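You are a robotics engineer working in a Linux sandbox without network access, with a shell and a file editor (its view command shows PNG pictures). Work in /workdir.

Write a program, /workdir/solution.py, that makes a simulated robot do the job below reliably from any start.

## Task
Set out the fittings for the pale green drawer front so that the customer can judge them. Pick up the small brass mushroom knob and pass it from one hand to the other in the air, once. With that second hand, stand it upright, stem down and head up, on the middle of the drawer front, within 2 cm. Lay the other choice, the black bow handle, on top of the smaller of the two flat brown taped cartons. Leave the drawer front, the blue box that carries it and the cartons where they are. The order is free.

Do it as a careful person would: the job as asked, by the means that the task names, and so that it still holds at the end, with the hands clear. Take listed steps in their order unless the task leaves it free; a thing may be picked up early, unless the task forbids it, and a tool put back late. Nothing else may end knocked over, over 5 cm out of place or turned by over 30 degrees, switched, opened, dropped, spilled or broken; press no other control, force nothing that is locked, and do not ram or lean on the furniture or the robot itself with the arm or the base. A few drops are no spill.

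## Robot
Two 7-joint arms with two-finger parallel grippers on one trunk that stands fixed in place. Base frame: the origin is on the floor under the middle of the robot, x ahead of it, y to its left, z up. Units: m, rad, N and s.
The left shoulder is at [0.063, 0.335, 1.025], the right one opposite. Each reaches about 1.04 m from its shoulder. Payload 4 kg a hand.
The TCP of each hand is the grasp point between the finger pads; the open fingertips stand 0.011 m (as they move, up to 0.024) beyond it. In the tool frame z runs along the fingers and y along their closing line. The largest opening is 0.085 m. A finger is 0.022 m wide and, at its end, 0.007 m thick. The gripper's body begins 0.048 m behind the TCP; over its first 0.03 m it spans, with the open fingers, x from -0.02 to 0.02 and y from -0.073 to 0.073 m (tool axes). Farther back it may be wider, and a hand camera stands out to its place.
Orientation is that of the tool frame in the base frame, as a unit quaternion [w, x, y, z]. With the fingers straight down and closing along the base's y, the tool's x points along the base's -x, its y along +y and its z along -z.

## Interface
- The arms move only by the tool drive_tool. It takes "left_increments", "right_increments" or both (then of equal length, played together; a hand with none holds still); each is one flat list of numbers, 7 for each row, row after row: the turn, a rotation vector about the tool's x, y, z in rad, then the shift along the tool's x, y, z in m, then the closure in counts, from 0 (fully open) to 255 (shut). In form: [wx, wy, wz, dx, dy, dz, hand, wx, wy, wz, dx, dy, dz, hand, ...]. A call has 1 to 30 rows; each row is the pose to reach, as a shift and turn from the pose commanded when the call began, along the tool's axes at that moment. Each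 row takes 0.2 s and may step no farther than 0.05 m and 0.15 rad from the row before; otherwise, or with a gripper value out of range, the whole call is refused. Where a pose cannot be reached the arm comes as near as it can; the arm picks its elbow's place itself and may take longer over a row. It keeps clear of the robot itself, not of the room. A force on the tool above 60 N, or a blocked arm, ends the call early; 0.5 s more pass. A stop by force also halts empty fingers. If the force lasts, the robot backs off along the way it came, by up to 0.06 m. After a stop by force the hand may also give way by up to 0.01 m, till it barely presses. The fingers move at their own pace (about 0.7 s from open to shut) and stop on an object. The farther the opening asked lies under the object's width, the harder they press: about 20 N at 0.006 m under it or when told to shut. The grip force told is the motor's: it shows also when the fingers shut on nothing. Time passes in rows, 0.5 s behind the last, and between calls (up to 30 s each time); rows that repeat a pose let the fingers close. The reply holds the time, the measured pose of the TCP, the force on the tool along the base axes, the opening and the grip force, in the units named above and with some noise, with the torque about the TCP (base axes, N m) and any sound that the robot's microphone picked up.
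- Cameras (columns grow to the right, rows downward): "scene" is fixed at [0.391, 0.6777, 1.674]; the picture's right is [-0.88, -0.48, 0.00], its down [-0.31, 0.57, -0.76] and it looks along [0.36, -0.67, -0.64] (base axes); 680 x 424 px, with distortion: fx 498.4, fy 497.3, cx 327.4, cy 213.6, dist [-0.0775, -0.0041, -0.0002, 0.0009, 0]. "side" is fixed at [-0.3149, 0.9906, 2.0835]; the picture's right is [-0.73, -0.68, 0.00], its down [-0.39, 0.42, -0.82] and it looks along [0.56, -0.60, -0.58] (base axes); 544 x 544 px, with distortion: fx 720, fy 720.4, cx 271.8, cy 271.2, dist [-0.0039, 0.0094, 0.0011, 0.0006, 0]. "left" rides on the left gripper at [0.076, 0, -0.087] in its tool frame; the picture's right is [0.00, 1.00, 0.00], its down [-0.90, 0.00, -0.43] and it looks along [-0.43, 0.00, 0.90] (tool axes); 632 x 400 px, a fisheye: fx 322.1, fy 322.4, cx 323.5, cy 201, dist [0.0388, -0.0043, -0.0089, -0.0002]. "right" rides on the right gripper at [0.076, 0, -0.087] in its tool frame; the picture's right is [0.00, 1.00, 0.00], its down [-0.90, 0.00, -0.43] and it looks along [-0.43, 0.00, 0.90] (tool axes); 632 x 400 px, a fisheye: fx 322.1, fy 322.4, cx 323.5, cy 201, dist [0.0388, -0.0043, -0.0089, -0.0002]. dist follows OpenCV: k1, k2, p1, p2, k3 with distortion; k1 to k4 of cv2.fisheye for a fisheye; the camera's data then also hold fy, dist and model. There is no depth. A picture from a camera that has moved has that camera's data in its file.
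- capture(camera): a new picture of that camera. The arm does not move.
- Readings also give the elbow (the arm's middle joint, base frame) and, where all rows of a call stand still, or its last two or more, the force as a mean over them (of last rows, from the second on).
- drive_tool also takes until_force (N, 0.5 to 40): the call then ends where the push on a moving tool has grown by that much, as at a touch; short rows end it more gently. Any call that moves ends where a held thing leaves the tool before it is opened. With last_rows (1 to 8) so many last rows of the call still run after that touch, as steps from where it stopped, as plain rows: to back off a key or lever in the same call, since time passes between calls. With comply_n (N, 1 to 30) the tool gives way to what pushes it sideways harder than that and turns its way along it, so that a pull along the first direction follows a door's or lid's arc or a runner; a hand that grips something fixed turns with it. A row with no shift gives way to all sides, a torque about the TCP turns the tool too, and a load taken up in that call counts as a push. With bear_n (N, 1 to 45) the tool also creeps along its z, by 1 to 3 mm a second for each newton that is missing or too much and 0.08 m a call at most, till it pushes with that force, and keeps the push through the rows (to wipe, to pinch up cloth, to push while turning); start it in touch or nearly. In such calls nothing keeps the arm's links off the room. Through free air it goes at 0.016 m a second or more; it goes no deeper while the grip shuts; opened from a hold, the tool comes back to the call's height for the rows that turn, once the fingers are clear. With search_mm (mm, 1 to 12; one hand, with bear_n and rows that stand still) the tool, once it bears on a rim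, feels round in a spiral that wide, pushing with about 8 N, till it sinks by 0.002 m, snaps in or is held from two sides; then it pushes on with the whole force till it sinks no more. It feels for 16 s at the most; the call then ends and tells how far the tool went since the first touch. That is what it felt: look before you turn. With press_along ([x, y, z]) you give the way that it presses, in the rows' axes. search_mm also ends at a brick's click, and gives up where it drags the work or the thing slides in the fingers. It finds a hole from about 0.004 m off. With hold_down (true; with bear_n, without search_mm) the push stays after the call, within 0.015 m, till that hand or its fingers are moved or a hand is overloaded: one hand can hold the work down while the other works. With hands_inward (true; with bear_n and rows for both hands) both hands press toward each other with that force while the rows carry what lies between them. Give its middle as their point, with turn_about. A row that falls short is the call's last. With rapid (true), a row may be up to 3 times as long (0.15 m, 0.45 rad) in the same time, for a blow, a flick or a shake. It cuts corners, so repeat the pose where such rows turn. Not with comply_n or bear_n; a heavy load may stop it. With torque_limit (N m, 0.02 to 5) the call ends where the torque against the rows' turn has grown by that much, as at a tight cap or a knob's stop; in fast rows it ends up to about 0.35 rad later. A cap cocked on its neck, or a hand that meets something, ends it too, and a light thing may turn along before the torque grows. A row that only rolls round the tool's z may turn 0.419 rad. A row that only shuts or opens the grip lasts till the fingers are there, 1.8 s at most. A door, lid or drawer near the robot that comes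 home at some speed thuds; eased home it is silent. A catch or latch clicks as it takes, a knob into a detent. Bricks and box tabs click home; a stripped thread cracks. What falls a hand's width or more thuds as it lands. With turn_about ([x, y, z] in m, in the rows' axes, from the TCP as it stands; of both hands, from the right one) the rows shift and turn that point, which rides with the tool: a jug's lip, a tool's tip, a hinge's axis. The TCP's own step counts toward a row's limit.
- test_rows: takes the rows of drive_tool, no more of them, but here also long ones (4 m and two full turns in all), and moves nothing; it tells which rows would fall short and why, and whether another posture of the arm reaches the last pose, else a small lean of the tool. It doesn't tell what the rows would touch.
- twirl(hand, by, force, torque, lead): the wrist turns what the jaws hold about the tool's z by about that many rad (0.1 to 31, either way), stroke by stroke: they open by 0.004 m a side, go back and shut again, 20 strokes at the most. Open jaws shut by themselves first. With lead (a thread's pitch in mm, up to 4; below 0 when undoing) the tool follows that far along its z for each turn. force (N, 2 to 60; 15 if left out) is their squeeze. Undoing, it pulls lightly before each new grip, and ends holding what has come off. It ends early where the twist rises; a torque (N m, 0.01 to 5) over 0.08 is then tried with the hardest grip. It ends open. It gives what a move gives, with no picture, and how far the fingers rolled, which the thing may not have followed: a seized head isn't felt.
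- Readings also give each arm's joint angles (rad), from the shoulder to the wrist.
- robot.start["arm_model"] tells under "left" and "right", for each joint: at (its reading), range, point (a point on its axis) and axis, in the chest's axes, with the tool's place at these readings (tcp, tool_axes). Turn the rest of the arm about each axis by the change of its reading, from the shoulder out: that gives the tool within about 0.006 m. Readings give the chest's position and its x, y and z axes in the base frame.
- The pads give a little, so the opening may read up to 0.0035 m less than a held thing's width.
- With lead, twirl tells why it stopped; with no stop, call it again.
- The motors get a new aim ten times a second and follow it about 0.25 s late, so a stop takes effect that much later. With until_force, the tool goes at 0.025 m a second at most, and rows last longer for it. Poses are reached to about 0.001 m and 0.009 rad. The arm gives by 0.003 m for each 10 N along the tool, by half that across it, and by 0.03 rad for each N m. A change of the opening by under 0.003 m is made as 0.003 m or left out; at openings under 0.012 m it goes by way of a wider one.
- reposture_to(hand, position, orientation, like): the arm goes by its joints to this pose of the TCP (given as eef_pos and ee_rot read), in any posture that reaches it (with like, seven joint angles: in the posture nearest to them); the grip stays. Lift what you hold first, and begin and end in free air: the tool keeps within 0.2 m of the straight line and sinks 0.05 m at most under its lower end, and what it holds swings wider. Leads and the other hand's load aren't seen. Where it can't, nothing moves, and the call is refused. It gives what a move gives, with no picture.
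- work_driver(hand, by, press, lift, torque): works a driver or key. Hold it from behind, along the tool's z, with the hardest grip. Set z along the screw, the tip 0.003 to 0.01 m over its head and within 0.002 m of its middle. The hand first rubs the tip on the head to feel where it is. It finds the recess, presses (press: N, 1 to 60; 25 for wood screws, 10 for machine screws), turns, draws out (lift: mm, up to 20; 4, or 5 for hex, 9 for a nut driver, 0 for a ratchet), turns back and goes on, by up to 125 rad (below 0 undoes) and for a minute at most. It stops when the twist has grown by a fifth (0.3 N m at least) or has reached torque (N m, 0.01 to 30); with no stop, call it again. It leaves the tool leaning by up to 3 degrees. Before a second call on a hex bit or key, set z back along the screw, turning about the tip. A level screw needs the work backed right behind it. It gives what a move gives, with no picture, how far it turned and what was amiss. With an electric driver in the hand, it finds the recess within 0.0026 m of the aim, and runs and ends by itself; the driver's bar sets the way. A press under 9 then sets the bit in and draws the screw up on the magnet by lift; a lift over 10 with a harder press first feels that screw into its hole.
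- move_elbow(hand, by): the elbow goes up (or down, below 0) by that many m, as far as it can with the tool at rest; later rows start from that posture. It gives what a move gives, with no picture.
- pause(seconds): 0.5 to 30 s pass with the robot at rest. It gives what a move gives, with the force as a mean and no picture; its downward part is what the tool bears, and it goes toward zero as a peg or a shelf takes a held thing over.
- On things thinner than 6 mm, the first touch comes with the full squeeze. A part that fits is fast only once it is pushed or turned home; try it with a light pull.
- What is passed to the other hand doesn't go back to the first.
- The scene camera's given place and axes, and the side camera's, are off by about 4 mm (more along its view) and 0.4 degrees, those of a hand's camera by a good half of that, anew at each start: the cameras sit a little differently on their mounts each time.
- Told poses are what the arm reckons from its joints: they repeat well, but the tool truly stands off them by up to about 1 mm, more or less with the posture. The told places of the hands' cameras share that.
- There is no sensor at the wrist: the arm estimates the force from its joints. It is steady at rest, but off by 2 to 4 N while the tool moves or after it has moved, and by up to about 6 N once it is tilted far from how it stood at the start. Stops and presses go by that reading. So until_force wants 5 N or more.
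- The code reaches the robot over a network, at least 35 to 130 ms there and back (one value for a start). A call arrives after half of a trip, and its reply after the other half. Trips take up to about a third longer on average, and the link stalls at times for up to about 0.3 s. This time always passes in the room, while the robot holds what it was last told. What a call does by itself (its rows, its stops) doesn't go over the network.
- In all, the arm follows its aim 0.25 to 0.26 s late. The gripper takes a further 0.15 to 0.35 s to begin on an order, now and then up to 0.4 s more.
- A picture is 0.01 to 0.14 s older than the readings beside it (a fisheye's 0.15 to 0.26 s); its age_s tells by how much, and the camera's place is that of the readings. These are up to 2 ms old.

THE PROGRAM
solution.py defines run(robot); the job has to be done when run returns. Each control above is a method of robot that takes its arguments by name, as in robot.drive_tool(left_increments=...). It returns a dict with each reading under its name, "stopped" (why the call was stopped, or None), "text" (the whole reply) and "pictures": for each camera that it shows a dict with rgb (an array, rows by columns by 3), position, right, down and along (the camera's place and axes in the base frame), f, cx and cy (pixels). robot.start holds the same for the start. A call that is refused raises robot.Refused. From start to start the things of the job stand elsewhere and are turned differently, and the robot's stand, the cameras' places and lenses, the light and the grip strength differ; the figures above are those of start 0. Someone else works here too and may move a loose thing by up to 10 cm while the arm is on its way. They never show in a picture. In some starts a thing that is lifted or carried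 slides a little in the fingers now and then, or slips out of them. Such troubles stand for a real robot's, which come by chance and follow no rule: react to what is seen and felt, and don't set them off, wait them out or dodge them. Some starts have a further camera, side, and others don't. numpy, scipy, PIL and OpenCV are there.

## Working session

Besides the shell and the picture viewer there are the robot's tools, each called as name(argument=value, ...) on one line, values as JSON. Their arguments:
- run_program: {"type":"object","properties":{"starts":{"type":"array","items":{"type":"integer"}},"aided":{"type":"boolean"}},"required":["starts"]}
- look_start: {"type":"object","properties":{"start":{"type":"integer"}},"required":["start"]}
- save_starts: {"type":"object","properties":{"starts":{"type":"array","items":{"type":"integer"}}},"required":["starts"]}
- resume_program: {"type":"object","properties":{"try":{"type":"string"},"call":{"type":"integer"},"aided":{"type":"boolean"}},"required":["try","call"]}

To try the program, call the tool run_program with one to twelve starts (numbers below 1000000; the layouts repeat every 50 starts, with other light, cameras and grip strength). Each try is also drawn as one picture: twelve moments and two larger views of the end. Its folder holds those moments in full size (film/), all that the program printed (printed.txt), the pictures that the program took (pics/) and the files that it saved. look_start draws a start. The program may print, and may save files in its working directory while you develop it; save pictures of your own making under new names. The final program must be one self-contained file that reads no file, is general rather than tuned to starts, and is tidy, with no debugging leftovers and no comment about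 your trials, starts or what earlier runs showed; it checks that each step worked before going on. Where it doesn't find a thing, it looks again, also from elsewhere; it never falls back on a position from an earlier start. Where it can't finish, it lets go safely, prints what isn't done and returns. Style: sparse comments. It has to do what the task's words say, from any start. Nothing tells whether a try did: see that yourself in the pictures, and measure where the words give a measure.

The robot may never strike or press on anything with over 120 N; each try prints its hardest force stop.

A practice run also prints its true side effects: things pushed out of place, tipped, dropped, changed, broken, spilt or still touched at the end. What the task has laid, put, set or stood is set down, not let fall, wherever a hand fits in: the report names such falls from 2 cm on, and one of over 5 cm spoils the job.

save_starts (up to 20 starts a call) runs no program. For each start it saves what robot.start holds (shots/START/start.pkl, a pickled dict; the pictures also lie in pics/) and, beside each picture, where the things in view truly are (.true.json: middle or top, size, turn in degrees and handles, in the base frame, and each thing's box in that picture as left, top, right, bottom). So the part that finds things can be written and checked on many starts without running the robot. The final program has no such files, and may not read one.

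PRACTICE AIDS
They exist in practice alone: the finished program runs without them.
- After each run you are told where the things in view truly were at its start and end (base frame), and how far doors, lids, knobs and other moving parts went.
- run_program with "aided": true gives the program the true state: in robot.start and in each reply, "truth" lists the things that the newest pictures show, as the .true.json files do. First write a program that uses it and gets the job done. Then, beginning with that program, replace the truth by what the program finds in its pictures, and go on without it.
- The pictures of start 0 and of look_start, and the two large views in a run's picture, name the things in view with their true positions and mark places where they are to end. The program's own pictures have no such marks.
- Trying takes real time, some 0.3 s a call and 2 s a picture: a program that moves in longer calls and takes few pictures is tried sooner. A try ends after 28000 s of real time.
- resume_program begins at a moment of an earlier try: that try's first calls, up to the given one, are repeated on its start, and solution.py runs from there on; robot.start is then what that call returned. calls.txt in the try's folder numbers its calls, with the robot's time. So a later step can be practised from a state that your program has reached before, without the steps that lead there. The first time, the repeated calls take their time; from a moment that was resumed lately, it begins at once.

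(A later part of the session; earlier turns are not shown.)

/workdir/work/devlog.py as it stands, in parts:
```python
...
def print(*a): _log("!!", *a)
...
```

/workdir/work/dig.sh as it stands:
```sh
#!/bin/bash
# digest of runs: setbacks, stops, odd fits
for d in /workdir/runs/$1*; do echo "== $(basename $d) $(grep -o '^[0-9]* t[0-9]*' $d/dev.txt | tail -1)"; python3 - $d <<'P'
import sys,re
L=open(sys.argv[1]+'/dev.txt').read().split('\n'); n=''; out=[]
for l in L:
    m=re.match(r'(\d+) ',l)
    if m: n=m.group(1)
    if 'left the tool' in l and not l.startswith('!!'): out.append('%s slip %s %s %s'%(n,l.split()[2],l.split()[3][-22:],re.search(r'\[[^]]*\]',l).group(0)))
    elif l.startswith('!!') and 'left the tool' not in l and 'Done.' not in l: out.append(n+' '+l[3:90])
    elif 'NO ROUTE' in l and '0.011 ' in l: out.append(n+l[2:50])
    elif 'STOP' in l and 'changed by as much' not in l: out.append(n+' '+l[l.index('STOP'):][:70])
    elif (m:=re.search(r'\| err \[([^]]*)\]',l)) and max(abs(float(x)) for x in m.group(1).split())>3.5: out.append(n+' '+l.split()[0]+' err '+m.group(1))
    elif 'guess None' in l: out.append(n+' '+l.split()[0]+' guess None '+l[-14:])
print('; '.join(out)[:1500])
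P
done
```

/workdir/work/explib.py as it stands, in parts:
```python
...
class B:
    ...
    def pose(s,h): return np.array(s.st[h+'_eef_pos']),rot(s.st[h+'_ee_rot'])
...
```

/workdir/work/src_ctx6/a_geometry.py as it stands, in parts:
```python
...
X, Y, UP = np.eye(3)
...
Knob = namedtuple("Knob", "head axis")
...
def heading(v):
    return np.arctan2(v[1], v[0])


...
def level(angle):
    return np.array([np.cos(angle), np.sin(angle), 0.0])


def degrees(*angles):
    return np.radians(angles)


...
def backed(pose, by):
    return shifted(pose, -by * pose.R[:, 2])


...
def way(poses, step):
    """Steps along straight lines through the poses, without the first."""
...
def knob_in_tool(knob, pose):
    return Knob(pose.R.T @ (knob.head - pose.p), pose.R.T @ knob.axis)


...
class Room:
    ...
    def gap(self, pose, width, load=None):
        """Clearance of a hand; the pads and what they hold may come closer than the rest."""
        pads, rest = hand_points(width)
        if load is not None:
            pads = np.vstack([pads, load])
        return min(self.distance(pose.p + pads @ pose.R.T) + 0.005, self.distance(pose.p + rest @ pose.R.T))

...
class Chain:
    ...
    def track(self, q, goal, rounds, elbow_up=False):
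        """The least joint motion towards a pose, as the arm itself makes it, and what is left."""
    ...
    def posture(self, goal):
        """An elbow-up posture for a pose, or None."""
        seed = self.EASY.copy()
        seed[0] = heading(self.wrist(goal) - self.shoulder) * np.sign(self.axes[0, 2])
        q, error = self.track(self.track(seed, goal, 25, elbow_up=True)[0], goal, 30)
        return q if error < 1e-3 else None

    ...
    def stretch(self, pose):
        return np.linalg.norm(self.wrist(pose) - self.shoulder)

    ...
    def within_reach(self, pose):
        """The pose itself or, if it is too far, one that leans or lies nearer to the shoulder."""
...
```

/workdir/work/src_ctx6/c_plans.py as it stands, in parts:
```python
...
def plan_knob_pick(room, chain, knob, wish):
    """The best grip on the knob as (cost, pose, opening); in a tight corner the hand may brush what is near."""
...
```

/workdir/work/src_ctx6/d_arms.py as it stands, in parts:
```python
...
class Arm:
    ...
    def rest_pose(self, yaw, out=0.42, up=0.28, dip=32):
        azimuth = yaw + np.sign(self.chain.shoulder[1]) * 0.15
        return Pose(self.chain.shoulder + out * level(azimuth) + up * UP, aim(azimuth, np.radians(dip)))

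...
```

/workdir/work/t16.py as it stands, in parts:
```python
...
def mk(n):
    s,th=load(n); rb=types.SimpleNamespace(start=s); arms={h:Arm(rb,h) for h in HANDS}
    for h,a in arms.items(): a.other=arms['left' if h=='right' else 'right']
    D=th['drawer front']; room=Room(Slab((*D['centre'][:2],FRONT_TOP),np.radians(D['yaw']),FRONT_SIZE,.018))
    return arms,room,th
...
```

run_program(starts=[40,41,42,43,44,45,46,47,48,49,16,29], aided=true)

```text
start 40: the program ran to its end; ended at 259 s after 133 calls; force stops 0; side effects: none; picture: runs/021_start40/film.png
truly, at the start (base frame, m): brass knob middle [0.961, 0.278, 0.988], turned -89.0 degrees; drawer front middle [0.82, 0.13, 1.058], turned 0.0 degrees; bow handle middle [0.538, -0.665, 0.876], turned -124.0 degrees; runner kit carton middle [0.858, 0.147, 0.947], turned -90.0 degrees
truly, at the end (base frame, m): brass knob middle [0.812, 0.129, 1.08], turned -69.0 degrees; drawer front middle [0.82, 0.13, 1.058], turned 0.0 degrees; bow handle middle [0.857, -0.059, 0.981], turned 8.0 degrees; runner kit carton middle [0.858, 0.147, 0.947], turned -90.0 degrees
truly, parts that move: lunch box lid turns from 0 (shut) to 105 (open) degrees: -0 at the start, -0 to -0 on the way, -0 at the end; oven temperature dial turns from 0 (shut) to 270 (open) degrees: 0 at the start, 0 to 0 on the way, 0 at the end
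['Setback: right hand: stopped in row 7 (right hand): the h', 'Setback: right hand: stopped in row 21 (right hand): the ', 'Done.']

start 41: the program ran to its end; ended at 185 s after 95 calls; force stops 0; side effects: none; picture: runs/021_start41/film.png
truly, at the start (base frame, m): brass knob middle [0.762, 0.277, 0.988], turned 173.0 degrees; drawer front middle [0.82, 0.08, 1.058], turned 0.0 degrees; bow handle middle [0.782, -0.515, 0.876], turned 154.0 degrees; runner kit carton middle [0.858, 0.097, 0.947], turned -90.0 degrees
truly, at the end (base frame, m): brass knob middle [0.812, 0.078, 1.08], turned 141.0 degrees; drawer front middle [0.82, 0.08, 1.058], turned 0.0 degrees; bow handle middle [0.862, -0.117, 0.981], turned -174.0 degrees; runner kit carton middle [0.858, 0.097, 0.947], turned -90.0 degrees
truly, parts that move: lunch box lid turns from 0 (shut) to 105 (open) degrees: -0 at the start, -0 to -0 on the way, -0 at the end; oven mode dial turns from 0 (shut) to 120 (open) degrees: 0 at the start, 0 to 0 on the way, 0 at the end
['Done.']

start 42: the program ran to its end; ended at 250 s after 121 calls; force stops 0; side effects: none; picture: runs/021_start42/film.png
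truly, at the start (base frame, m): brass knob middle [0.746, 0.323, 0.988], turned 13.0 degrees; drawer front middle [0.82, 0.18, 1.058], turned 0.0 degrees; bow handle middle [0.463, -0.339, 0.876], turned 46.0 degrees; runner kit carton middle [0.858, 0.197, 0.947], turned -90.0 degrees
truly, at the end (base frame, m): brass knob middle [0.813, 0.173, 1.08], turned -12.0 degrees; drawer front middle [0.82, 0.18, 1.058], turned 0.0 degrees; bow handle middle [0.859, -0.011, 0.981], turned 11.0 degrees; runner kit carton middle [0.858, 0.197, 0.947], turned -90.0 degrees
truly, parts that move: lunch box lid turns from 0 (shut) to 105 (open) degrees: -0 at the start, -0 to -0 on the way, -0 at the end; oven mode dial turns from 0 (shut) to 120 (open) degrees: 0 at the start, 0 to 0 on the way, 0 at the end; oven temperature dial turns from 0 (shut) to 270 (open) degrees: 0 at the start, 0 to 0 on the way, 0 at the end
['Setback: right hand: stopped in row 9 (right hand): the h', 'Done.']

start 43: the program ran to its end; ended at 581 s after 211 calls; force stops 0; side effects: front knob tipped; front knob was dropped, not set down; brass knob was let fall 7 cm into its place; picture: runs/021_start43/film.png
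truly, at the start (base frame, m): brass knob middle [0.896, 0.412, 0.988], turned 68.0 degrees; drawer front middle [0.82, 0.13, 1.058], turned 0.0 degrees; bow handle middle [0.684, -0.427, 0.876], turned 58.0 degrees; runner kit carton middle [0.858, 0.147, 0.947], turned -90.0 degrees
truly, at the end (base frame, m): brass knob middle [0.687, 0.396, 0.933], turned 91.0 degrees; drawer front middle [0.82, 0.13, 1.058], turned 0.0 degrees; bow handle middle [0.856, -0.06, 0.981], turned 8.0 degrees; runner kit carton middle [0.858, 0.147, 0.947], turned -90.0 degrees
truly, parts that move: lunch box lid turns from 0 (shut) to 105 (open) degrees: -0 at the start, -0 to -0 on the way, -0 at the end
['Setback: left hand: no free way', 'Setback: left hand: no free way', 'Setback: left hand: no free way', 'Setback: left hand: no free way', 'Setback: left hand: no free way', 'Setback: left hand: no free way', 'Setback: left hand: no free way', 'Setback: left hand: no free way', 'Setback: left hand: no free way', 'Setback: left hand: no free way', 'Setback: left hand: no free way', 'Not done: the knob was not passed and stood on the drawer']

start 44: the program ran to its end; ended at 193 s after 96 calls; force stops 0; side effects: none; picture: runs/021_start44/film.png
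truly, at the start (base frame, m): brass knob middle [0.959, 0.415, 0.988], turned -119.0 degrees; drawer front middle [0.82, 0.13, 1.058], turned 0.0 degrees; bow handle middle [0.592, -0.385, 0.876], turned -75.0 degrees; runner kit carton middle [0.858, 0.147, 0.947], turned -90.0 degrees
truly, at the end (base frame, m): brass knob middle [0.813, 0.126, 1.08], turned 177.0 degrees; drawer front middle [0.82, 0.13, 1.058], turned 0.0 degrees; bow handle middle [0.857, -0.063, 0.981], turned 8.0 degrees; runner kit carton middle [0.858, 0.147, 0.947], turned -90.0 degrees
truly, parts that move: lunch box lid turns from 0 (shut) to 105 (open) degrees: -0 at the start, -0 to -0 on the way, -0 at the end; oven mode dial turns from 0 (shut) to 120 (open) degrees: 0 at the start, 0 to 0 on the way, 0 at the end
['Done.']

start 45: the program ran to its end; ended at 209 s after 108 calls; force stops 0; side effects: none; picture: runs/021_start45/film.png
truly, at the start (base frame, m): brass knob middle [0.881, 0.284, 0.988], turned 157.0 degrees; drawer front middle [0.82, 0.13, 1.058], turned 0.0 degrees; bow handle middle [0.515, -0.464, 0.876], turned 162.0 degrees; runner kit carton middle [0.858, 0.147, 0.947], turned -90.0 degrees
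truly, at the end (base frame, m): brass knob middle [0.814, 0.126, 1.08], turned 123.0 degrees; drawer front middle [0.82, 0.129, 1.058], turned 0.0 degrees; bow handle middle [0.851, -0.058, 0.981], turned -160.0 degrees; runner kit carton middle [0.858, 0.147, 0.947], turned -90.0 degrees
truly, parts that move: lunch box lid turns from 0 (shut) to 105 (open) degrees: -0 at the start, -0 to -0 on the way, -0 at the end; oven temperature dial turns from 0 (shut) to 270 (open) degrees: 0 at the start, 0 to 0 on the way, 0 at the end; oven mode dial turns from 0 (shut) to 120 (open) degrees: 0 at the start, 0 to 0 on the way, 0 at the end
['Setback: the knob is not where it was', 'Done.']

start 46: the program ran to its end; ended at 191 s after 92 calls; force stops 0; side effects: none; picture: runs/021_start46/film.png
truly, at the start (base frame, m): brass knob middle [0.934, 0.372, 0.988], turned 24.0 degrees; drawer front middle [0.87, 0.13, 1.058], turned 0.0 degrees; bow handle middle [0.646, -0.412, 0.876], turned 4.0 degrees; runner kit carton middle [0.908, 0.147, 0.947], turned -90.0 degrees
truly, at the end (base frame, m): brass knob middle [0.863, 0.127, 1.08], turned -14.0 degrees; drawer front middle [0.87, 0.13, 1.058], turned 0.0 degrees; bow handle middle [0.91, -0.061, 0.981], turned 7.0 degrees; runner kit carton middle [0.908, 0.147, 0.947], turned -90.0 degrees
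truly, parts that move: lunch box lid turns from 0 (shut) to 105 (open) degrees: -0 at the start, -0 to -0 on the way, -0 at the end; oven mode dial turns from 0 (shut) to 120 (open) degrees: 0 at the start, 0 to 0 on the way, 0 at the end; oven temperature dial turns from 0 (shut) to 270 (open) degrees: 0 at the start, 0 to 0 on the way, 0 at the end; hood filter flap turns from 0 (shut) to 70 (open) degrees: 0 at the start, 0 to 0 on the way, 0 at the end
['Done.']

start 47: the program ran to its end; ended at 223 s after 125 calls; force stops 0; side effects: none; picture: runs/021_start47/film.png
truly, at the start (base frame, m): brass knob middle [0.892, 0.34, 0.988], turned -13.0 degrees; drawer front middle [0.82, 0.18, 1.058], turned 0.0 degrees; bow handle middle [0.486, -0.472, 0.876], turned 85.0 degrees; runner kit carton middle [0.858, 0.197, 0.947], turned -90.0 degrees
truly, at the end (base frame, m): brass knob middle [0.813, 0.174, 1.08], turned -45.0 degrees; drawer front middle [0.82, 0.18, 1.058], turned 0.0 degrees; bow handle middle [0.865, -0.002, 0.981], turned -167.0 degrees; runner kit carton middle [0.858, 0.197, 0.947], turned -90.0 degrees
truly, parts that move: lunch box lid turns from 0 (shut) to 105 (open) degrees: -0 at the start, -0 to -0 on the way, -0 at the end; oven mode dial turns from 0 (shut) to 120 (open) degrees: 0 at the start, 0 to 0 on the way, 0 at the end
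['Setback: right hand: stopped in row 29 (right hand): the ', 'Setback: left hand: stopped in row 7 (left hand): the hel', 'Done.']

start 48: the program ran to its end; ended at 188 s after 98 calls; force stops 0; side effects: none; picture: runs/021_start48/film.png
truly, at the start (base frame, m): brass knob middle [0.802, 0.434, 0.988], turned 133.0 degrees; drawer front middle [0.77, 0.28, 1.058], turned 0.0 degrees; bow handle middle [0.852, -0.394, 0.876], turned -51.0 degrees; runner kit carton middle [0.808, 0.297, 0.947], turned -90.0 degrees
truly, at the end (base frame, m): brass knob middle [0.764, 0.276, 1.08], turned 151.0 degrees; drawer front middle [0.77, 0.28, 1.058], turned 0.0 degrees; bow handle middle [0.806, 0.092, 0.981], turned 9.0 degrees; runner kit carton middle [0.808, 0.297, 0.947], turned -90.0 degrees; lunch box lid middle [0.787, 0.28, 1.042], turned to -0.0 degrees (shut 0.0, open 105.0)
truly, parts that move: lunch box lid turns from 0 (shut) to 105 (open) degrees: -0 at the start, -0 to -0 on the way, -0 at the end; hood filter flap turns from 0 (shut) to 70 (open) degrees: 0 at the start, 0 to 0 on the way, 0 at the end
['Done.']

start 49: the program ran to its end; ended at 191 s after 97 calls; force stops 0; side effects: none; picture: runs/021_start49/film.png
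truly, at the start (base frame, m): brass knob middle [0.779, 0.438, 0.988], turned -98.0 degrees; drawer front middle [0.82, 0.18, 1.058], turned 0.0 degrees; bow handle middle [0.626, -0.422, 0.876], turned 31.0 degrees; runner kit carton middle [0.858, 0.197, 0.947], turned -90.0 degrees
truly, at the end (base frame, m): brass knob middle [0.813, 0.175, 1.08], turned -126.0 degrees; drawer front middle [0.82, 0.18, 1.058], turned 0.0 degrees; bow handle middle [0.856, -0.01, 0.981], turned 11.0 degrees; runner kit carton middle [0.858, 0.197, 0.947], turned -90.0 degrees
truly, parts that move: lunch box lid turns from 0 (shut) to 105 (open) degrees: -0 at the start, -0 to -0 on the way, -0 at the end; oven mode dial turns from 0 (shut) to 120 (open) degrees: 0 at the start, 0 to 0 on the way, 0 at the end
['Done.']

start 16: the program ran to its end; ended at 254 s after 146 calls; force stops 0; side effects: none; picture: runs/021_start16/film.png
truly, at the start (base frame, m): brass knob middle [0.856, 0.488, 0.988], turned -25.0 degrees; drawer front middle [0.77, 0.28, 1.058], turned 0.0 degrees; bow handle middle [0.511, -0.58, 0.876], turned 165.0 degrees; runner kit carton middle [0.808, 0.297, 0.947], turned -90.0 degrees
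truly, at the end (base frame, m): brass knob middle [0.764, 0.275, 1.08], turned -55.0 degrees; drawer front middle [0.77, 0.28, 1.058], turned 0.0 degrees; bow handle middle [0.8, 0.087, 0.981], turned -159.0 degrees; runner kit carton middle [0.808, 0.297, 0.947], turned -90.0 degrees; lunch box lid middle [0.787, 0.28, 1.042], turned to -0.0 degrees (shut 0.0, open 105.0)
truly, parts that move: lunch box lid turns from 0 (shut) to 105 (open) degrees: -0 at the start, -0 to -0 on the way, -0 at the end; oven mode dial turns from 0 (shut) to 120 (open) degrees: 0 at the start, 0 to 0 on the way, 0 at the end; hood filter flap turns from 0 (shut) to 70 (open) degrees: 0 at the start, 0 to 0 on the way, 0 at the end
['Setback: right hand: stopped in row 4 (right hand): the h', 'Setback: the knob is not where it was', 'Done.']

start 29: the program ran to its end; ended at 205 s after 110 calls; force stops 0; side effects: none; picture: runs/021_start29/film.png
truly, at the start (base frame, m): brass knob middle [0.963, -0.394, 0.988], turned -95.0 degrees; drawer front middle [0.672, -0.488, 1.058], turned -45.0 degrees; bow handle middle [0.014, -0.87, 0.876], turned -21.0 degrees; runner kit carton middle [0.711, -0.503, 0.947], turned -134.0 degrees; lunch box lid middle [0.684, -0.5, 1.042], turned to -0.0 degrees (shut 0.0, open 105.0); lunch box middle [0.686, -0.502, 0.996], turned -135.0 degrees
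truly, at the end (base frame, m): brass knob middle [0.667, -0.475, 1.08], turned -144.0 degrees; drawer front middle [0.672, -0.488, 1.058], turned -45.0 degrees; bow handle middle [0.562, -0.648, 0.981], turned -33.0 degrees; runner kit carton middle [0.711, -0.503, 0.947], turned -134.0 degrees
truly, parts that move: lunch box lid turns from 0 (shut) to 105 (open) degrees: -0 at the start, -0 to -0 on the way, -0 at the end
['Setback: right hand: stopped in row 18 (right hand): the ', 'Done.']
```

```bash
cd /workdir; work/dig.sh 021_start43; cat work/show.sh; grep -n "" runs/021_start43/dev.txt | sed -n 60,200p | cut -c1-220
```

```text
== 021_start43 211 t581
25 slip R route<go<carry [0.743, -0.316, 0.981]; 42 slip R route<go<carry [0.744, -0.275, 0.964]; 83 slip L route<go<carry [0.788, 0.408, 1.026]; 98 slip L route<go<carry [0.688, 0.404, 1.014]; 102 NO ROUTE left 0.011 spacing 0.574 t2.7; 105 NO ROUTE left 0.011 spacing 0.574 t1.2; 105 Setback: left hand: no free way; 107 NO ROUTE left 0.011 spacing 0.576 t1.4; 110 NO ROUTE left 0.011 spacing 0.576 t1.2; 110 Setback: left hand: no free way; 112 NO ROUTE left 0.011 spacing 0.582 t1.2; 114 NO ROUTE left 0.011 spacing 0.582 t1.2; 114 Setback: left hand: no free way; 116 NO ROUTE left 0.011 spacing 0.583 t1.2; 118 NO ROUTE left 0.011 spacing 0.583 t1.2; 118 Setback: left hand: no free way; 120 NO ROUTE left 0.011 spacing 0.573 t1.3; 123 NO ROUTE left 0.011 spacing 0.573 t1.2; 123 Setback: left hand: no free way; 125 NO ROUTE left 0.011 spacing 0.581 t1.1; 128 NO ROUTE left 0.011 spacing 0.581 t1.3; 128 Setback: left hand: no free way; 130 NO ROUTE left 0.011 spacing 0.581 t1.4; 132 NO ROUTE left 0.011 spacing 0.581 t1.4; 132 Setback: left hand: no free way; 134 NO ROUTE left 0.011 spacing 0.585 t1.6; 137 NO ROUTE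 left 0.011 spacing 0.585 t1.4; 137 Setback: left hand: no free way; 139 NO ROUTE left 0.011 spacing 0.570 t1.6; 142 NO ROUTE left 0.011 spacing 0.570 t1.5; 142 Setback: left hand: no free way; 144 NO ROUTE left 0.011 spacing 0.583 t1.4; 146 NO ROUTE left 0.011 spacing 0.583 t1.4; 146 Setback: left hand: no free way; 148 NO ROUTE left 0.011 spacing 0.581 t1.4; 150 NO ROUTE
#!/bin/bash
# show.sh RUN_startS from to : log lines between call numbers
awk -v a=$2 -v b=$3 '/^[0-9]+ /{n=$1} n>=a&&n<=b' /workdir/runs/$1/dev.txt | grep -v "capture\|off [0-9]\.[0-9] mm" | sed 's/; the commanded.*//; s/ F \[[^]]*\]//; s/route<//; s/<search_views//; s/<search//; s/| true \(\[[^]]*\]\)/T\1/; s/the force on the tool changed.*/force/' | cut -c1-${4:-175}
60:47 t87 R route<go<look_at 8 [0.664, -0.377, 0.98] q [-1.0, 0.8, -0.9, 1.5, -0.2, 0.7, 1.3] w44.1 F [0.2, 0.3, 1.0]   
61:48 capture right look<look_at<examine<sightings<search 
62:   spot_handle  at [ 0.724 -0.275  0.876] yaw 26 slope 0 pz 0.0 | err [0.5 1.1 0. ] | true [0.723, -0.276, 0.876] tilt 0 yaw 26.0 [[1.32, 0.92], [1.4, 0.91]]
63:49 t92 R jaws<pick 1 [0.664, -0.377, 0.98] q [-1.0, 0.8, -0.9, 1.5, -0.2, 0.7, 1.3] w41.2 F [0.1, -0.2, 1.0]   cpu 3.6
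64:50 t94 R route<go<pick 5 [0.675, -0.311, 0.945] q [-0.7, 0.6, -0.7, 1.8, -0.3, 0.1, 1.0] w41.2 F [0.5, -1.7, 0.5]   
65:51 capture right look<pick 
66:   spot_handle guess at [ 0.724 -0.275  0.876] yaw 26 slope 0 pz 0.0 | err [0.7 0.6 0. ] | true [0.723, -0.276, 0.876] tilt 0 yaw 26.0 [[1.32, 1.0]]
67:52 t96 R line<pick 6 [0.7, -0.3, 0.918] q [-0.6, 0.7, -0.7, 1.8, -0.3, 0.1, 1.0] w41.2 F [0.1, -1.2, 0.8]   
68:53 capture right look<pick 
69:   spot_handle guess at [ 0.724 -0.276  0.876] yaw 26 slope 0 pz 0.0 | err [0.8 0.5 0. ] | true [0.723, -0.276, 0.876] tilt 0 yaw 26.0 [[1.27, 1.0]]
70:54 t99 R touch<reach<pick 9 [0.719, -0.291, 0.896] q [-0.5, 0.8, -0.6, 1.8, -0.3, 0.0, 1.0] w41.2 F [-0.7, -1.3, 1.0]   
71:55 capture right look<pick 
72:   spot_handle guess at [ 0.724 -0.276  0.876] yaw 26 slope 0 pz 0.0 | err [1.  0.1 0. ] | true [0.723, -0.276, 0.876] tilt 0 yaw 26.0 [[1.41, 0.64]]
73:56 t100 R jaws<grip<pick 1 [0.719, -0.29, 0.896] q [-0.5, 0.8, -0.6, 1.8, -0.3, 0.0, 1.0] w8.7 F [-1.4, -1.5, 2.2]   
74:57 t102 R grip<pick 2 [0.719, -0.29, 0.896] q [-0.5, 0.8, -0.6, 1.8, -0.3, 0.0, 1.0] w8.7 F [-0.7, -1.1, 1.4]   
75:58 t103 R line<carry 5 [0.719, -0.291, 0.915] q [-0.5, 0.7, -0.6, 1.7, -0.3, 0.1, 0.9] w8.7 F [-0.3, -1.0, -0.4]   
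76:59 t108 R route<go<carry 17 [0.849, -0.073, 1.019] q [0.6, 0.8, 0.4, 1.0, -0.3, 0.6, -0.1] w8.7 F [-1.1, -2.1, -1.3]   
77:60 t110 R touch<lower 9 [0.849, -0.074, 1.001] q [0.6, 0.9, 0.4, 1.0, -0.3, 0.5, -0.1] w8.7 F [0.2, -1.7, 3.0]   
78:   off 2.1 mm 0.006 rad
79:61 t112 R jaws<lower 1 [0.849, -0.073, 1.0] q [0.6, 0.9, 0.4, 1.0, -0.3, 0.5, -0.1] w29.9 F [-0.4, -2.3, 1.3]   
80:62 t114 R withdraw<lower 9 [0.799, -0.08, 1.049] q [0.6, 0.7, 0.5, 1.2, -0.3, 0.5, -0.1] w29.9 F [0.5, -2.3, 0.3]   
81:63 t115 R jaws<look_at<examine<sightings<search 1 [0.799, -0.08, 1.049] q [0.6, 0.7, 0.5, 1.2, -0.3, 0.5, -0.1] w44.1 F [0.6, -2.1, 0.4]   
82:64 t118 R route<go<look_at 7 [0.766, -0.175, 1.085] q [-0.3, 0.7, -0.6, 1.2, -0.3, 0.8, 0.9] w44.1 F [-0.7, -0.9, 0.4]   
83:65 capture right look<look_at<examine<sightings<search 
84:   measured [0.3  0.14] kept err [1.4 0.7]
85:   spot_handle  at [ 0.856 -0.059  0.981] yaw 8 slope 0 pz 0.0 | err [-0.   0.8  0. ] | true [0.856, -0.06, 0.981] tilt 0 yaw 8.0 [[1.28, 1.0]]
86:66 t123 R route<rest<go 14 [0.478, -0.397, 1.305] q [-0.8, -0.4, -0.3, 1.8, -0.5, 0.8, 0.5] w44.1 F [-0.5, -1.8, 1.7]   cpu 1.8
87:67 t125 R unwind<rest<go<look_at<examine<sightings<search 0 [0.479, -0.396, 1.305] q [-0.2, -0.4, 0.0, 1.8, -0.0, 0.7, 0.0] w44.1 F [-1.1, -3.0, 0.5]   
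88:68 t128 L route<go<look_at 6 [0.615, 0.419, 1.225] q [-0.1, 0.1, 0.1, 1.4, -0.0, 0.9, 0.0] w85.3 F [0.4, -2.2, -1.4]   
89:   off 1.7 mm 0.003 rad
90:69 t131 L route<go<look_at 7 [0.771, 0.47, 1.095] q [-0.6, 0.7, -0.4, 1.1, -0.4, 0.8, 1.0] w85.3 F [-1.8, -1.2, -0.1]   
91:70 capture left look<look_at<examine<sightings<search 
92:   measured [0.3  0.14] kept err [1.4 0.7]
93:   spot_knob  at [0.897 0.412 0.988] tilt 0 az 0 | err [1.1 0.4 0. ] | true [0.896, 0.412, 0.988] tilt 0 yaw 68.0 [[0.93, 1.0]]
94:71 t134 L jaws<pick<pick_knob 1 [0.771, 0.469, 1.095] q [-0.6, 0.7, -0.4, 1.1, -0.4, 0.8, 1.0] w44.4 F [-1.3, -1.8, -0.4]   
95:72 t137 L route<go<pick 6 [0.844, 0.407, 1.058] q [-0.0, 0.7, 0.1, 1.0, -0.1, 0.7, 0.1] w44.4 F [-0.7, -2.2, -1.0]   
96:73 capture left look<pick<pick_knob 
97:   spot_knob guess at [0.896 0.412 0.988] tilt 0 az 0 | err [0.5 0.5 0. ] | true [0.896, 0.412, 0.988] tilt 0 yaw 68.0 [[1.02, 1.0]]
98:74 t139 L line<pick<pick_knob 5 [0.869, 0.41, 1.027] q [-0.1, 0.8, 0.1, 0.9, -0.1, 0.7, 0.1] w44.4 F [1.6, -1.4, -0.6]   
99:   off 1.7 mm 0.002 rad
100:75 capture left look<pick<pick_knob 
101:   spot_knob guess at [0.897 0.412 0.988] tilt 0 az 0 | err [0.6 0.2 0. ] | true [0.896, 0.412, 0.988] tilt 0 yaw 68.0 [[1.03, 1.0]]
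102:76 t142 L touch<reach<pick<pick_knob 9 [0.888, 0.411, 1.004] q [-0.1, 0.9, 0.1, 0.9, -0.2, 0.7, 0.1] w44.4 F [0.4, -1.8, -1.0]   
103:   off 2.2 mm 0.002 rad
104:77 t143 L touch<reach<pick<pick_knob 2 [0.89, 0.412, 1.006] q [-0.1, 0.9, 0.1, 0.9, -0.2, 0.7, 0.1] w44.4 F [0.2, -1.6, -2.3]   
105:   off 1.8 mm 0.002 rad
106:78 capture left look<pick<pick_knob 
107:   spot_knob guess at [0.897 0.412 0.988] tilt 0 az 0 | err [0.7 0.  0. ] | true [0.896, 0.412, 0.988] tilt 0 yaw 68.0 [[1.08, 1.0]]
108:79 t145 L jaws<grip<pick<pick_knob 1 [0.89, 0.412, 1.006] q [-0.1, 0.9, 0.1, 0.9, -0.2, 0.7, 0.1] w30.7 F [0.2, -1.3, -2.1]   
109:   off 1.7 mm 0.002 rad
110:80 t146 L grip<pick<pick_knob 2 [0.89, 0.412, 1.006] q [-0.1, 0.9, 0.1, 0.9, -0.2, 0.7, 0.1] w30.7 F [0.3, -1.2, -2.2]   
111:   off 1.7 mm 0.002 rad
112:81 capture left look<check_hold 
113:   spot_held_knob guess at [0.897 0.413 0.991] tilt 0 az -179 hold [ 1.5 -0.2  9.4] a50 ay0.00 | err [0.8 0.6 2.8] | true [0.896, 0.412, 0.988] tilt 1 yaw 68.0 [[1.05, 0.76], [1.06, 0.76]]
114:82 t148 L line<carry<set_down 5 [0.89, 0.412, 1.023] q [-0.1, 0.9, 0.1, 0.8, -0.1, 0.8, 0.1] w30.7 F [-0.6, -2.3, -2.7]   
115:   off 2.3 mm 0.002 rad
116:83 t150 L route<go<carry 19 [0.788, 0.408, 1.026] q [-0.1, 0.6, 0.1, 1.3, -0.1, 0.5, 0.1] w0.0 F [0.2, -1.7, -4.0] STOP stopped in row 6 (left hand): the held thing left the tool; the commanded pose i  
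117:!! Setback: left hand: stopped in row 6 (left hand): the held thing left the tool; the commanded pose is now the measured one
118:85 t153 L jaws<look_at<examine<sightings<search 1 [0.788, 0.408, 1.026] q [-0.1, 0.6, 0.1, 1.3, -0.1, 0.5, 0.1] w43.5 F [-0.3, -1.4, -3.5]   
119:86 t155 L route<go<look_at 6 [0.659, 0.395, 1.085] q [-0.0, 0.2, 0.1, 1.8, -0.1, 0.3, 0.1] w43.5 F [-0.9, -1.6, -2.3]   
120:87 capture left look<look_at<examine<sightings<search 
121:   measured [0.3  0.14] kept err [1.4 0.7]
122:   spot_knob  at [0.835 0.412 0.988] tilt 0 az 0 | err [0.1 1.2 0. ] | true [0.835, 0.411, 0.988] tilt 0 yaw 66.0 [[0.81, 1.0]]
123:88 t158 L route<go<pick 5 [0.783, 0.408, 1.06] q [-0.0, 0.6, 0.1, 1.3, -0.1, 0.6, 0.1] w43.5 F [-0.2, -1.3, -2.2]   cpu 1.5
124:89 capture left look<pick<pick_knob 
125:   spot_knob guess at [0.836 0.412 0.988] tilt 0 az 0 | err [0.6 0.8 0. ] | true [0.835, 0.411, 0.988] tilt 0 yaw 66.0 [[1.03, 1.0]]
126:90 t160 L line<pick<pick_knob 6 [0.809, 0.409, 1.029] q [-0.1, 0.6, 0.1, 1.2, -0.1, 0.6, 0.1] w43.5 F [0.3, -1.8, -1.7]   
127:91 capture left look<pick<pick_knob 
128:   spot_knob guess at [0.835 0.412 0.988] tilt 0 az 0 | err [0.4 0.6 0. ] | true [0.835, 0.411, 0.988] tilt 0 yaw 66.0 [[1.02, 1.0]]
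129:92 t163 L touch<reach<pick<pick_knob 9 [0.828, 0.412, 1.006] q [-0.1, 0.7, 0.1, 1.2, -0.1, 0.5, 0.1] w43.5 F [-0.7, -1.8, -1.4]   
130:93 capture left look<pick<pick_knob 
131:   spot_knob guess at [0.835 0.411 0.988] tilt 0 az 0 | err [0.3 0.3 0. ] | true [0.835, 0.411, 0.988] tilt 0 yaw 66.0 [[1.11, 1.0]]
132:94 t165 L jaws<grip<pick<pick_knob 1 [0.828, 0.411, 1.006] q [-0.1, 0.7, 0.1, 1.2, -0.1, 0.5, 0.1] w30.7 F [-0.8, -1.9, -1.2]   
133:95 t166 L grip<pick<pick_knob 2 [0.828, 0.411, 1.006] q [-0.1, 0.7, 0.1, 1.2, -0.1, 0.5, 0.1] w30.7 F [-0.9, -2.1, -1.1]   
134:96 capture left look<check_hold 
135:   spot_held_knob guess at [0.835 0.412 0.991] tilt 0 az -3 hold [ 1.4 -0.1  9.6] a50 ay-0.00 | err [0.2 0.2 2.5] | true [0.835, 0.412, 0.988] tilt 1 yaw 66.0 [[1.08, 0.76], [1.08, 0.76]]
136:97 t168 L line<carry<set_down 5 [0.828, 0.411, 1.023] q [-0.1, 0.7, 0.1, 1.2, -0.1, 0.6, 0.1] w30.7 F [-0.6, -1.9, -3.3]   
137:98 t171 L route<go<carry 14 [0.688, 0.404, 1.014] q [-0.1, 0.4, 0.1, 1.7, -0.1, 0.3, 0.1] w0.0 F [0.3, -2.1, 0.4] STOP stopped in row 9 (left hand): the held thing left the tool; the commanded pose i  
138:!! Setback: left hand: stopped in row 9 (left hand): the held thing left the tool; the commanded pose is now the measured one
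139:100 t174 L jaws<look_at<examine<sightings<search 1 [0.688, 0.404, 1.014] q [-0.1, 0.4, 0.1, 1.7, -0.1, 0.3, 0.1] w44.4 F [0.5, -2.0, -0.2]   
140:101 t176 L route<go<look_at 8 [0.61, 0.297, 1.03] q [1.2, 0.7, 1.2, 1.7, 0.1, 0.7, -1.2] w44.4 F [0.7, -3.7, -2.0]   
141:102 capture left look<look_at<examine<sightings<search 
142:   measured [0.3  0.14] kept err [1.4 0.7]
143:   spot_knob  at [0.687 0.397 0.932] tilt 73 az -166 | err [-0.3  1.3 -0.5] | true [0.687, 0.396, 0.933] tilt 72 yaw 91.0 [[0.69, 1.0]]
144:   NO ROUTE left 0.03 spacing 0.574 t2.7
145:   NO ROUTE left 0.011 spacing 0.574 t2.7
146:103 t187 L route<rest<go 11 [0.478, 0.398, 1.304] q [2.6, 0.4, 3.1, 1.8, -0.4, 0.8, 0.4] w44.4 F [-0.6, -1.3, -3.1]   cpu 6.7
147:104 t195 L unwind<rest<go<pick<pick_knob 0 [0.479, 0.398, 1.305] q [-0.1, -0.4, 0.0, 1.8, -0.0, 0.7, 0.0] w44.4 F [0.0, -1.3, -1.5]   
148:105 t197 L route<go<pick 6 [0.617, 0.42, 1.224] q [-0.1, 0.1, 0.0, 1.4, -0.0, 0.9, 0.0] w44.4 F [0.3, -1.5, -2.3]   
149:   NO ROUTE left 0.03 spacing 0.574 t1.3
150:   NO ROUTE left 0.011 spacing 0.574 t1.2
151:!! Setback: left hand: no free way
152:106 t203 L route<go<look_at 9 [0.572, 0.483, 1.033] q [-1.2, 0.5, -0.7, 1.7, -0.6, 0.9, 1.6] w44.4 F [-1.2, -2.1, -0.4]   cpu 2.7
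153:107 capture left look<look_at<examine<sightings<search 
154:   spot_knob  at [0.687 0.397 0.932] tilt 73 az -166 | err [ 0.4  1.  -0.5] | true [0.687, 0.396, 0.933] tilt 72 yaw 91.0 [[0.73, 1.0]]
155:   NO ROUTE left 0.03 spacing 0.576 t1.4
156:   NO ROUTE left 0.011 spacing 0.576 t1.4
157:108 t210 L route<rest<go 10 [0.478, 0.398, 1.304] q [-1.5, -0.5, -0.5, 1.8, -1.0, 1.1, 0.9] w44.4 F [-0.5, -1.7, -2.8]   cpu 4.1
158:109 t214 L unwind<rest<go<pick<pick_knob 0 [0.479, 0.398, 1.305] q [-0.2, -0.4, 0.0, 1.8, -0.0, 0.7, 0.0] w44.4 F [0.4, -1.5, -3.4]   
159:110 t216 L route<go<pick 6 [0.616, 0.42, 1.224] q [-0.1, 0.1, 0.0, 1.4, -0.0, 0.9, 0.0] w44.4 F [-1.0, -1.3, -1.1]   
160:   NO ROUTE left 0.03 spacing 0.576 t1.2
161:   NO ROUTE left 0.011 spacing 0.576 t1.2
162:!! Setback: left hand: no free way
163:111 t220 L route<go<look_at 6 [0.572, 0.384, 1.065] q [-0.1, 0.1, -0.0, 1.8, -0.0, 0.6, 0.0] w44.4 F [0.3, -2.5, -2.4]   cpu 2.6
164:112 capture left look<look_at<examine<sightings<search 
165:   measured [0.3  0.14] kept err [1.4 0.7]
166:   spot_knob  at [0.688 0.397 0.932] tilt 73 az -167 | err [ 1.2  0.7 -0.5] | true [0.687, 0.396, 0.933] tilt 72 yaw 91.0 [[0.76, 1.0]]
167:   NO ROUTE left 0.03 spacing 0.582 t1.2
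168:   NO ROUTE left 0.011 spacing 0.582 t1.2
169:113 t227 L route<rest<go 9 [0.478, 0.398, 1.305] q [-0.1, -0.4, 0.0, 1.8, -0.0, 0.7, 0.0] w44.4 F [0.4, -2.4, -2.4]   cpu 3.7
170:114 t229 L route<go<pick 6 [0.617, 0.419, 1.223] q [-0.1, 0.1, 0.0, 1.4, -0.0, 0.9, 0.0] w44.4 F [0.5, -1.5, -2.6]   
171:   off 1.6 mm 0.005 rad
172:   NO ROUTE left 0.03 spacing 0.582 t1.2
173:   NO ROUTE left 0.011 spacing 0.582 t1.2
174:!! Setback: left hand: no free way
175:115 t233 L route<go<look_at 6 [0.572, 0.384, 1.065] q [-0.1, 0.1, 0.0, 1.8, -0.0, 0.6, 0.0] w44.4 F [0.8, -1.5, 0.2]   cpu 2.7
176:116 capture left look<look_at<examine<sightings<search 
177:   measured [0.3  0.14] kept err [1.4 0.7]
178:   spot_knob  at [0.687 0.397 0.932] tilt 72 az -167 | err [ 0.5  0.9 -0.5] | true [0.687, 0.396, 0.933] tilt 72 yaw 91.0 [[0.77, 1.0]]
179:   NO ROUTE left 0.03 spacing 0.583 t1.2
180:   NO ROUTE left 0.011 spacing 0.583 t1.2
181:117 t240 L route<rest<go 9 [0.478, 0.398, 1.305] q [-0.1, -0.4, 0.0, 1.8, 0.0, 0.7, -0.0] w44.4 F [0.4, -3.2, -1.4]   cpu 3.8
182:118 t242 L route<go<pick 6 [0.617, 0.419, 1.224] q [-0.1, 0.1, 0.1, 1.4, -0.0, 0.9, 0.0] w44.4 F [0.1, -3.0, -2.1]   
183:   NO ROUTE left 0.03 spacing 0.583 t1.2
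184:   NO ROUTE left 0.011 spacing 0.583 t1.2
185:!! Setback: left hand: no free way
186:119 t247 L route<go<look_at 7 [0.575, 0.321, 1.044] q [0.9, 0.3, 0.7, 1.9, 0.7, 0.7, -1.3] w44.4 F [0.5, -2.5, -1.6]   cpu 2.7
187:120 capture left look<look_at<examine<sightings<search 
188:   measured [0.3  0.14] kept err [1.4 0.7]
189:   spot_knob  at [0.687 0.398 0.932] tilt 73 az -165 | err [ 0.   1.6 -0.5] | true [0.687, 0.396, 0.933] tilt 72 yaw 91.0 [[0.77, 1.0]]
190:   NO ROUTE left 0.03 spacing 0.573 t1.3
191:   NO ROUTE left 0.011 spacing 0.573 t1.3
192:121 t253 L route<rest<go 10 [0.478, 0.399, 1.304] q [1.1, -0.5, 0.5, 1.8, 0.9, 1.0, -0.8] w44.4 F [-0.1, -0.1, -2.2]   cpu 4.0
193:122 t257 L unwind<rest<go<pick<pick_knob 0 [0.478, 0.398, 1.304] q [-0.2, -0.4, 0.0, 1.8, -0.0, 0.7, 0.0] w44.4 F [1.7, -1.4, -3.1]   
194:123 t259 L route<go<pick 6 [0.617, 0.419, 1.224] q [-0.1, 0.1, 0.0, 1.4, -0.0, 0.9, 0.0] w44.4 F [-1.2, -3.1, -0.6]   
195:   NO ROUTE left 0.03 spacing 0.573 t1.2
196:   NO ROUTE left 0.011 spacing 0.573 t1.2
197:!! Setback: left hand: no free way
198:124 t264 L route<go<look_at 7 [0.562, 0.448, 1.045] q [-1.1, 0.3, -0.7, 1.8, -0.6, 0.7, 1.3] w44.4 F [-0.7, -2.2, -0.9]   cpu 2.6
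199:125 capture left look<look_at<examine<sightings<search 
200:   measured [0.3  0.14] kept err [1.4 0.7]
```

View /workdir/runs/021_start43/film.png

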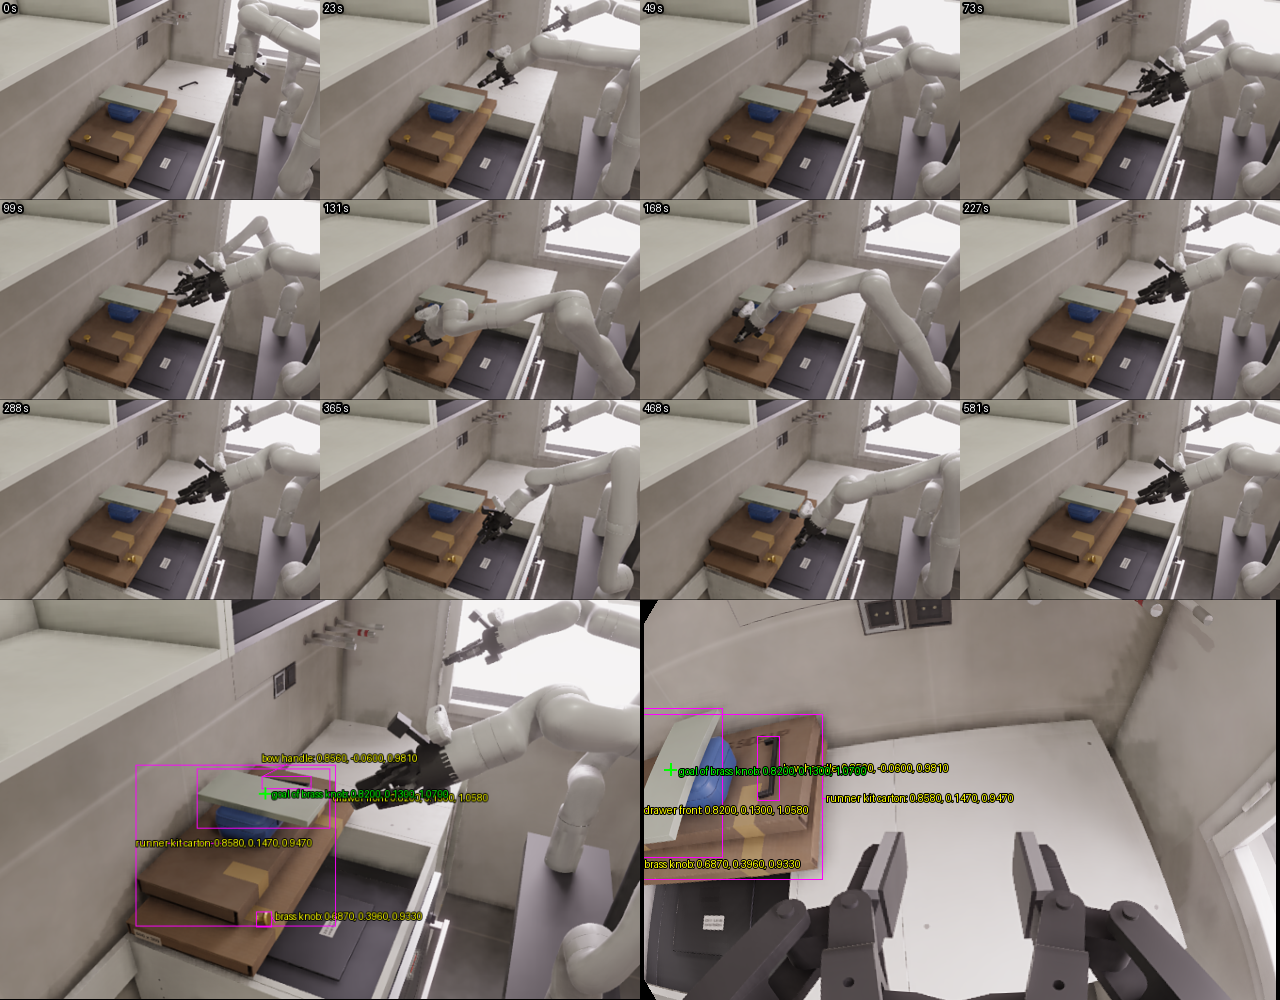

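```bash
cd /workdir/work; cat t16.py | head -40; sed -n 1,40p t13.py; cat offline.py; cat ed.py
```

```text
from t13 import *
def mk(n):
    s,th=load(n); rb=types.SimpleNamespace(start=s); arms={h:Arm(rb,h) for h in HANDS}
    for h,a in arms.items(): a.other=arms['left' if h=='right' else 'right']
    D=th['drawer front']; room=Room(Slab((*D['centre'][:2],FRONT_TOP),np.radians(D['yaw']),FRONT_SIZE,.018))
    return arms,room,th
def sim(a,j,poses):
    for p in way(poses,.03):
        j,err=a.chain.track(j,a.chain.within_reach(p),8)
    return j,err
if __name__=='__main__':
  for n in (5,12,14,24,29):
    arms,room,th=mk(n); g,t=(arms['left'],arms['right']) if n!=29 else (arms['right'],arms['left'])
    pose,side=plan_pass(room,g.chain,t.chain,-UP); held=Knob(AXIAL_HOLD,-UP); meet=taker_pose(pose,held,side)
    place=plan_on_front(room,t.chain,Knob(PASS_HOLD,held_axis(PASS_DIP)))
    print(n,room.front.top,'ideal',t.chain.posture(meet),t.chain.posture(place))
    for out,up,dip in ((.42,.28,32),(.5,.16,65),(.46,.12,80),(.56,.2,50)):
        az=room.yaw+np.sign(t.chain.shoulder[1])*.15
        rest=Pose(t.chain.shoulder+out*level(az)+up*UP,aim(az,np.radians(dip))); j0=t.chain.posture(rest)
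        j1,e1=sim(t,j0,[rest,backed(meet,.09),meet]); j2,e2=sim(t,j1,[meet,place])
        print('  %.2f'%j0[1],np.round(j1,1),np.round(j2,1),'%.3f %.3f'%(e1,e2),'gap %.2f %.2f'%(room.gap(rest,.085),room.distance(t.chain.links(j0),.2)))
from vis import *
exec(open('/workdir/src/d_arms.py').read())
import types
def arms_at(d,n):
    s=pickle.load(open(d+'/start.pkl','rb')); e=[e for e in runlog(d) if e['n']==n][0]
    rb=types.SimpleNamespace(start=s); arms={h:Arm(rb,h) for h in HANDS}
    for h,a in arms.items(): a.read(e); a.goal=a.pose; a.other=arms['left' if h=='right' else 'right']
    return arms,e
if __name__=='__main__':
    d='/workdir/runs/013_start5'; arms,e=arms_at(d,104); room=true_room(d); a=arms['right']
    print(a.joints, a.chain.posture(a.pose))
    goal=plan_view(room,a.chain,np.array([.905,-.125,.981]))[1]
    j=a.joints
    for p in way([a.pose,goal],.035):
        p=a.chain.within_reach(p); j,err=a.chain.track(j,p,6); print(j,'%.4f'%err,'%.3f %.3f'%(room.distance(a.chain.links(j),.1),room.gap(p,.044)))
import sys,time; sys.path.insert(0,'/workdir/work')
from geo import load
exec(open('/workdir/src/a_geometry.py').read()+open('/workdir/src/c_plans.py').read())
np.set_printoptions(linewidth=200,suppress=True,precision=3)
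def desc(room,ch,pose,w):
    z=pose.R[:,2]; return 'az%4d dip%3d roll%3d st%.3f gap%4.1f'%(np.degrees(heading(-pose.R[:,1])-np.pi/2+np.pi)%360-180,np.degrees(np.arctan2(-z[2],pose.R[2,0])),np.degrees(np.arcsin(pose.R[2,1])),ch.stretch(pose),1e3*room.gap(pose,w))
def true_handle(t):
    a=level(np.radians(t['yaw'])); n=np.cross(UP,a); return Handle(np.array(t['centre'])-.0115*n,a,n)
if __name__=='__main__':
 for i in eval(sys.argv[1]):
    s,th=load(i); D=th['drawer front']; room=Room(Slab((*D['centre'][:2],FRONT_TOP),np.radians(D['yaw']),FRONT_SIZE,.018)); ch={h:Chain(s,h) for h in HANDS}
    if 'k' in sys.argv[2]:
        K=Knob(np.array(th['brass knob']['centre'])+.009*UP,UP); t0=time.time()
        g,t=('right','left') if i==29 else ('left','right')
        pk=plan_knob_pick(room,ch[g],K,giver_wish); t1=time.time()
        if not pk: print(i,'NO PICK'); continue
        held=knob_in_tool(K,pk[1])
        rg=plan_put_down(room,ch[g],held,K.head,GIVER_STOPS); t2=time.time()
        ps=plan_pass(room,ch[g],ch[t],-UP); t3=time.time();ps2=plan_pass(room,ch[g],ch[t],UP)
        pl=plan_on_front(room,ch[t],Knob(PASS_HOLD,held_axis(PASS_DIP))); t4=time.time()
        print(i,'K',room.front.local(K.head)[:2],desc(room,ch[g],pk[1],KNOB_JAWS),'| rg',rg and room.front.local(rg.p+rg.R@held.head)[:2],'| pass',[ps and (room.front.local(ps[0].p+ps[0].R@AXIAL_HOLD)[[0,2]]) for ps in (ps,ps2)],'| place',pl and desc(room,ch[t],pl,KNOB_JAWS),pl and '%.0f'%(1e3*np.linalg.norm(room.front.local(pl.p+pl.R@PASS_HOLD)[:2])),'t',np.diff([t0,t1,t2,t3,t4]).round(0),flush=True)
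    if 'h' in sys.argv[2]:
        H=true_handle(th['bow handle']); t0=time.time(); c=ch['right']
        pk=plan_handle_pick(room,c,H); t1=time.time()
        if not pk: print(i,'NO HANDLE PICK', H.bar, np.degrees(wrapped(heading(H.along)-c.bearing(H.bar),np.pi)), np.linalg.norm((H.bar-c.shoulder)[:2])); continue
        held=handle_in_tool(H,pk[1]); pl=plan_laying(room,c,held,room.small,free_spots(room,room.small,.03,.015)); t2=time.time()
        print(i,'H r%.2f rel%4d'%(np.linalg.norm((H.bar-c.shoulder)[:2]),np.degrees(wrapped(heading(H.along)-c.bearing(H.bar),np.pi))),desc(room,c,pk[1],HANDLE_JAWS),'| lay',pl and (desc(room,c,pl[1],HANDLE_JAWS),room.front.local(pl[1].p)[:2],round(pl[0],1)),np.diff([t0,t1,t2]).round(0),flush=True)
def sub(path, old, new, n=1):
    s=open(path).read(); assert s.count(old)>=1,(path,old); assert n==0 or s.count(old)==n,(path,old,s.count(old)); open(path,'w').write(s.replace(old,new))
def between(path, a, b, new):
    s=open(path).read(); i=s.index(a); j=s.index(b,i+1) if b else len(s); open(path,'w').write(s[:i]+new+s[j:])
G,V,P,A,J=('/workdir/src/%s.py'%n for n in ('a_geometry','b_vision','c_plans','d_arms','e_job'))
```

```bash
cd /workdir/work; cat > t40.py <<'E'
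from t16 import *
import time
def desc(room,ch,pose,w):
    z=pose.R[:,2]; return 'az%4d dip%3d roll%3d st%.3f gap%4.1f'%(np.degrees(heading(-pose.R[:,1])-np.pi/2+np.pi)%360-180,np.degrees(np.arctan2(-z[2],pose.R[2,0])),np.degrees(np.arcsin(pose.R[2,1])),ch.stretch(pose),1e3*room.gap(pose,w))
if __name__=='__main__':
    arms,room,th=mk(43); a=arms['left']
    for x in arms.values():
        x.goal=x.pose=x.rest_pose(room.yaw); x.joints=x.chain.posture(x.goal); x.width=.044
    ax=level(np.radians(-166))*np.sin(np.radians(73))+UP*np.cos(np.radians(73))
    K=Knob(np.array([.687,.397,.932])+.009*ax,ax)
    pk=plan_knob_pick(room,a.chain,K,giver_wish); print(pk[0],desc(room,a.chain,pk[1],.044),a.chain.posture(pk[1]), knob_in_tool(K,pk[1]))
    near=a.chain.within_reach(backed(pk[1],.07)); print(a.chain.posture(near))
    a.goal=a.pose=a.rest_pose(room.yaw,.56,.2,50); a.joints=a.chain.posture(a.goal)
    j=a.joints
    for p in way([a.goal,near],.035):
        j,err=a.chain.track(j,a.chain.within_reach(p),6); print(j,'%.4f'%err)
E
python3 t40.py
```

```text
5.0482886302269065 az  14 dip 20 roll  0 st0.322 gap 6.1 [ 0.049  0.675  0.036  2.271 -0.282 -1.027  0.034] Knob(head=array([ 0.   , -0.   ,  0.013]), axis=array([-0.052,  0.   , -0.999]))
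[ 0.121  0.561  0.043  2.462 -0.338 -1.102  0.019]
[-0.147  0.082 -0.006  1.58   0.025  0.717 -0.032] 0.0000
[-0.124  0.062 -0.008  1.754  0.095  0.499 -0.118] 0.0001
[-0.072  0.064  0.018  1.913  0.28   0.283 -0.326] 0.0000
[ 0.438  0.09   0.541  2.071  0.961  0.067 -1.048] 0.0002
[ 1.082  0.38   1.429  2.217  0.942 -0.364 -1.172] 0.0000
[ 1.033  0.612  1.471  2.331  0.727 -0.651 -1.106] 0.0000
[ 0.975  0.808  1.422  2.424  0.52  -0.876 -1.074] 0.0002
[ 0.931  1.     1.332  2.488  0.308 -1.063 -1.085] 0.0001
```

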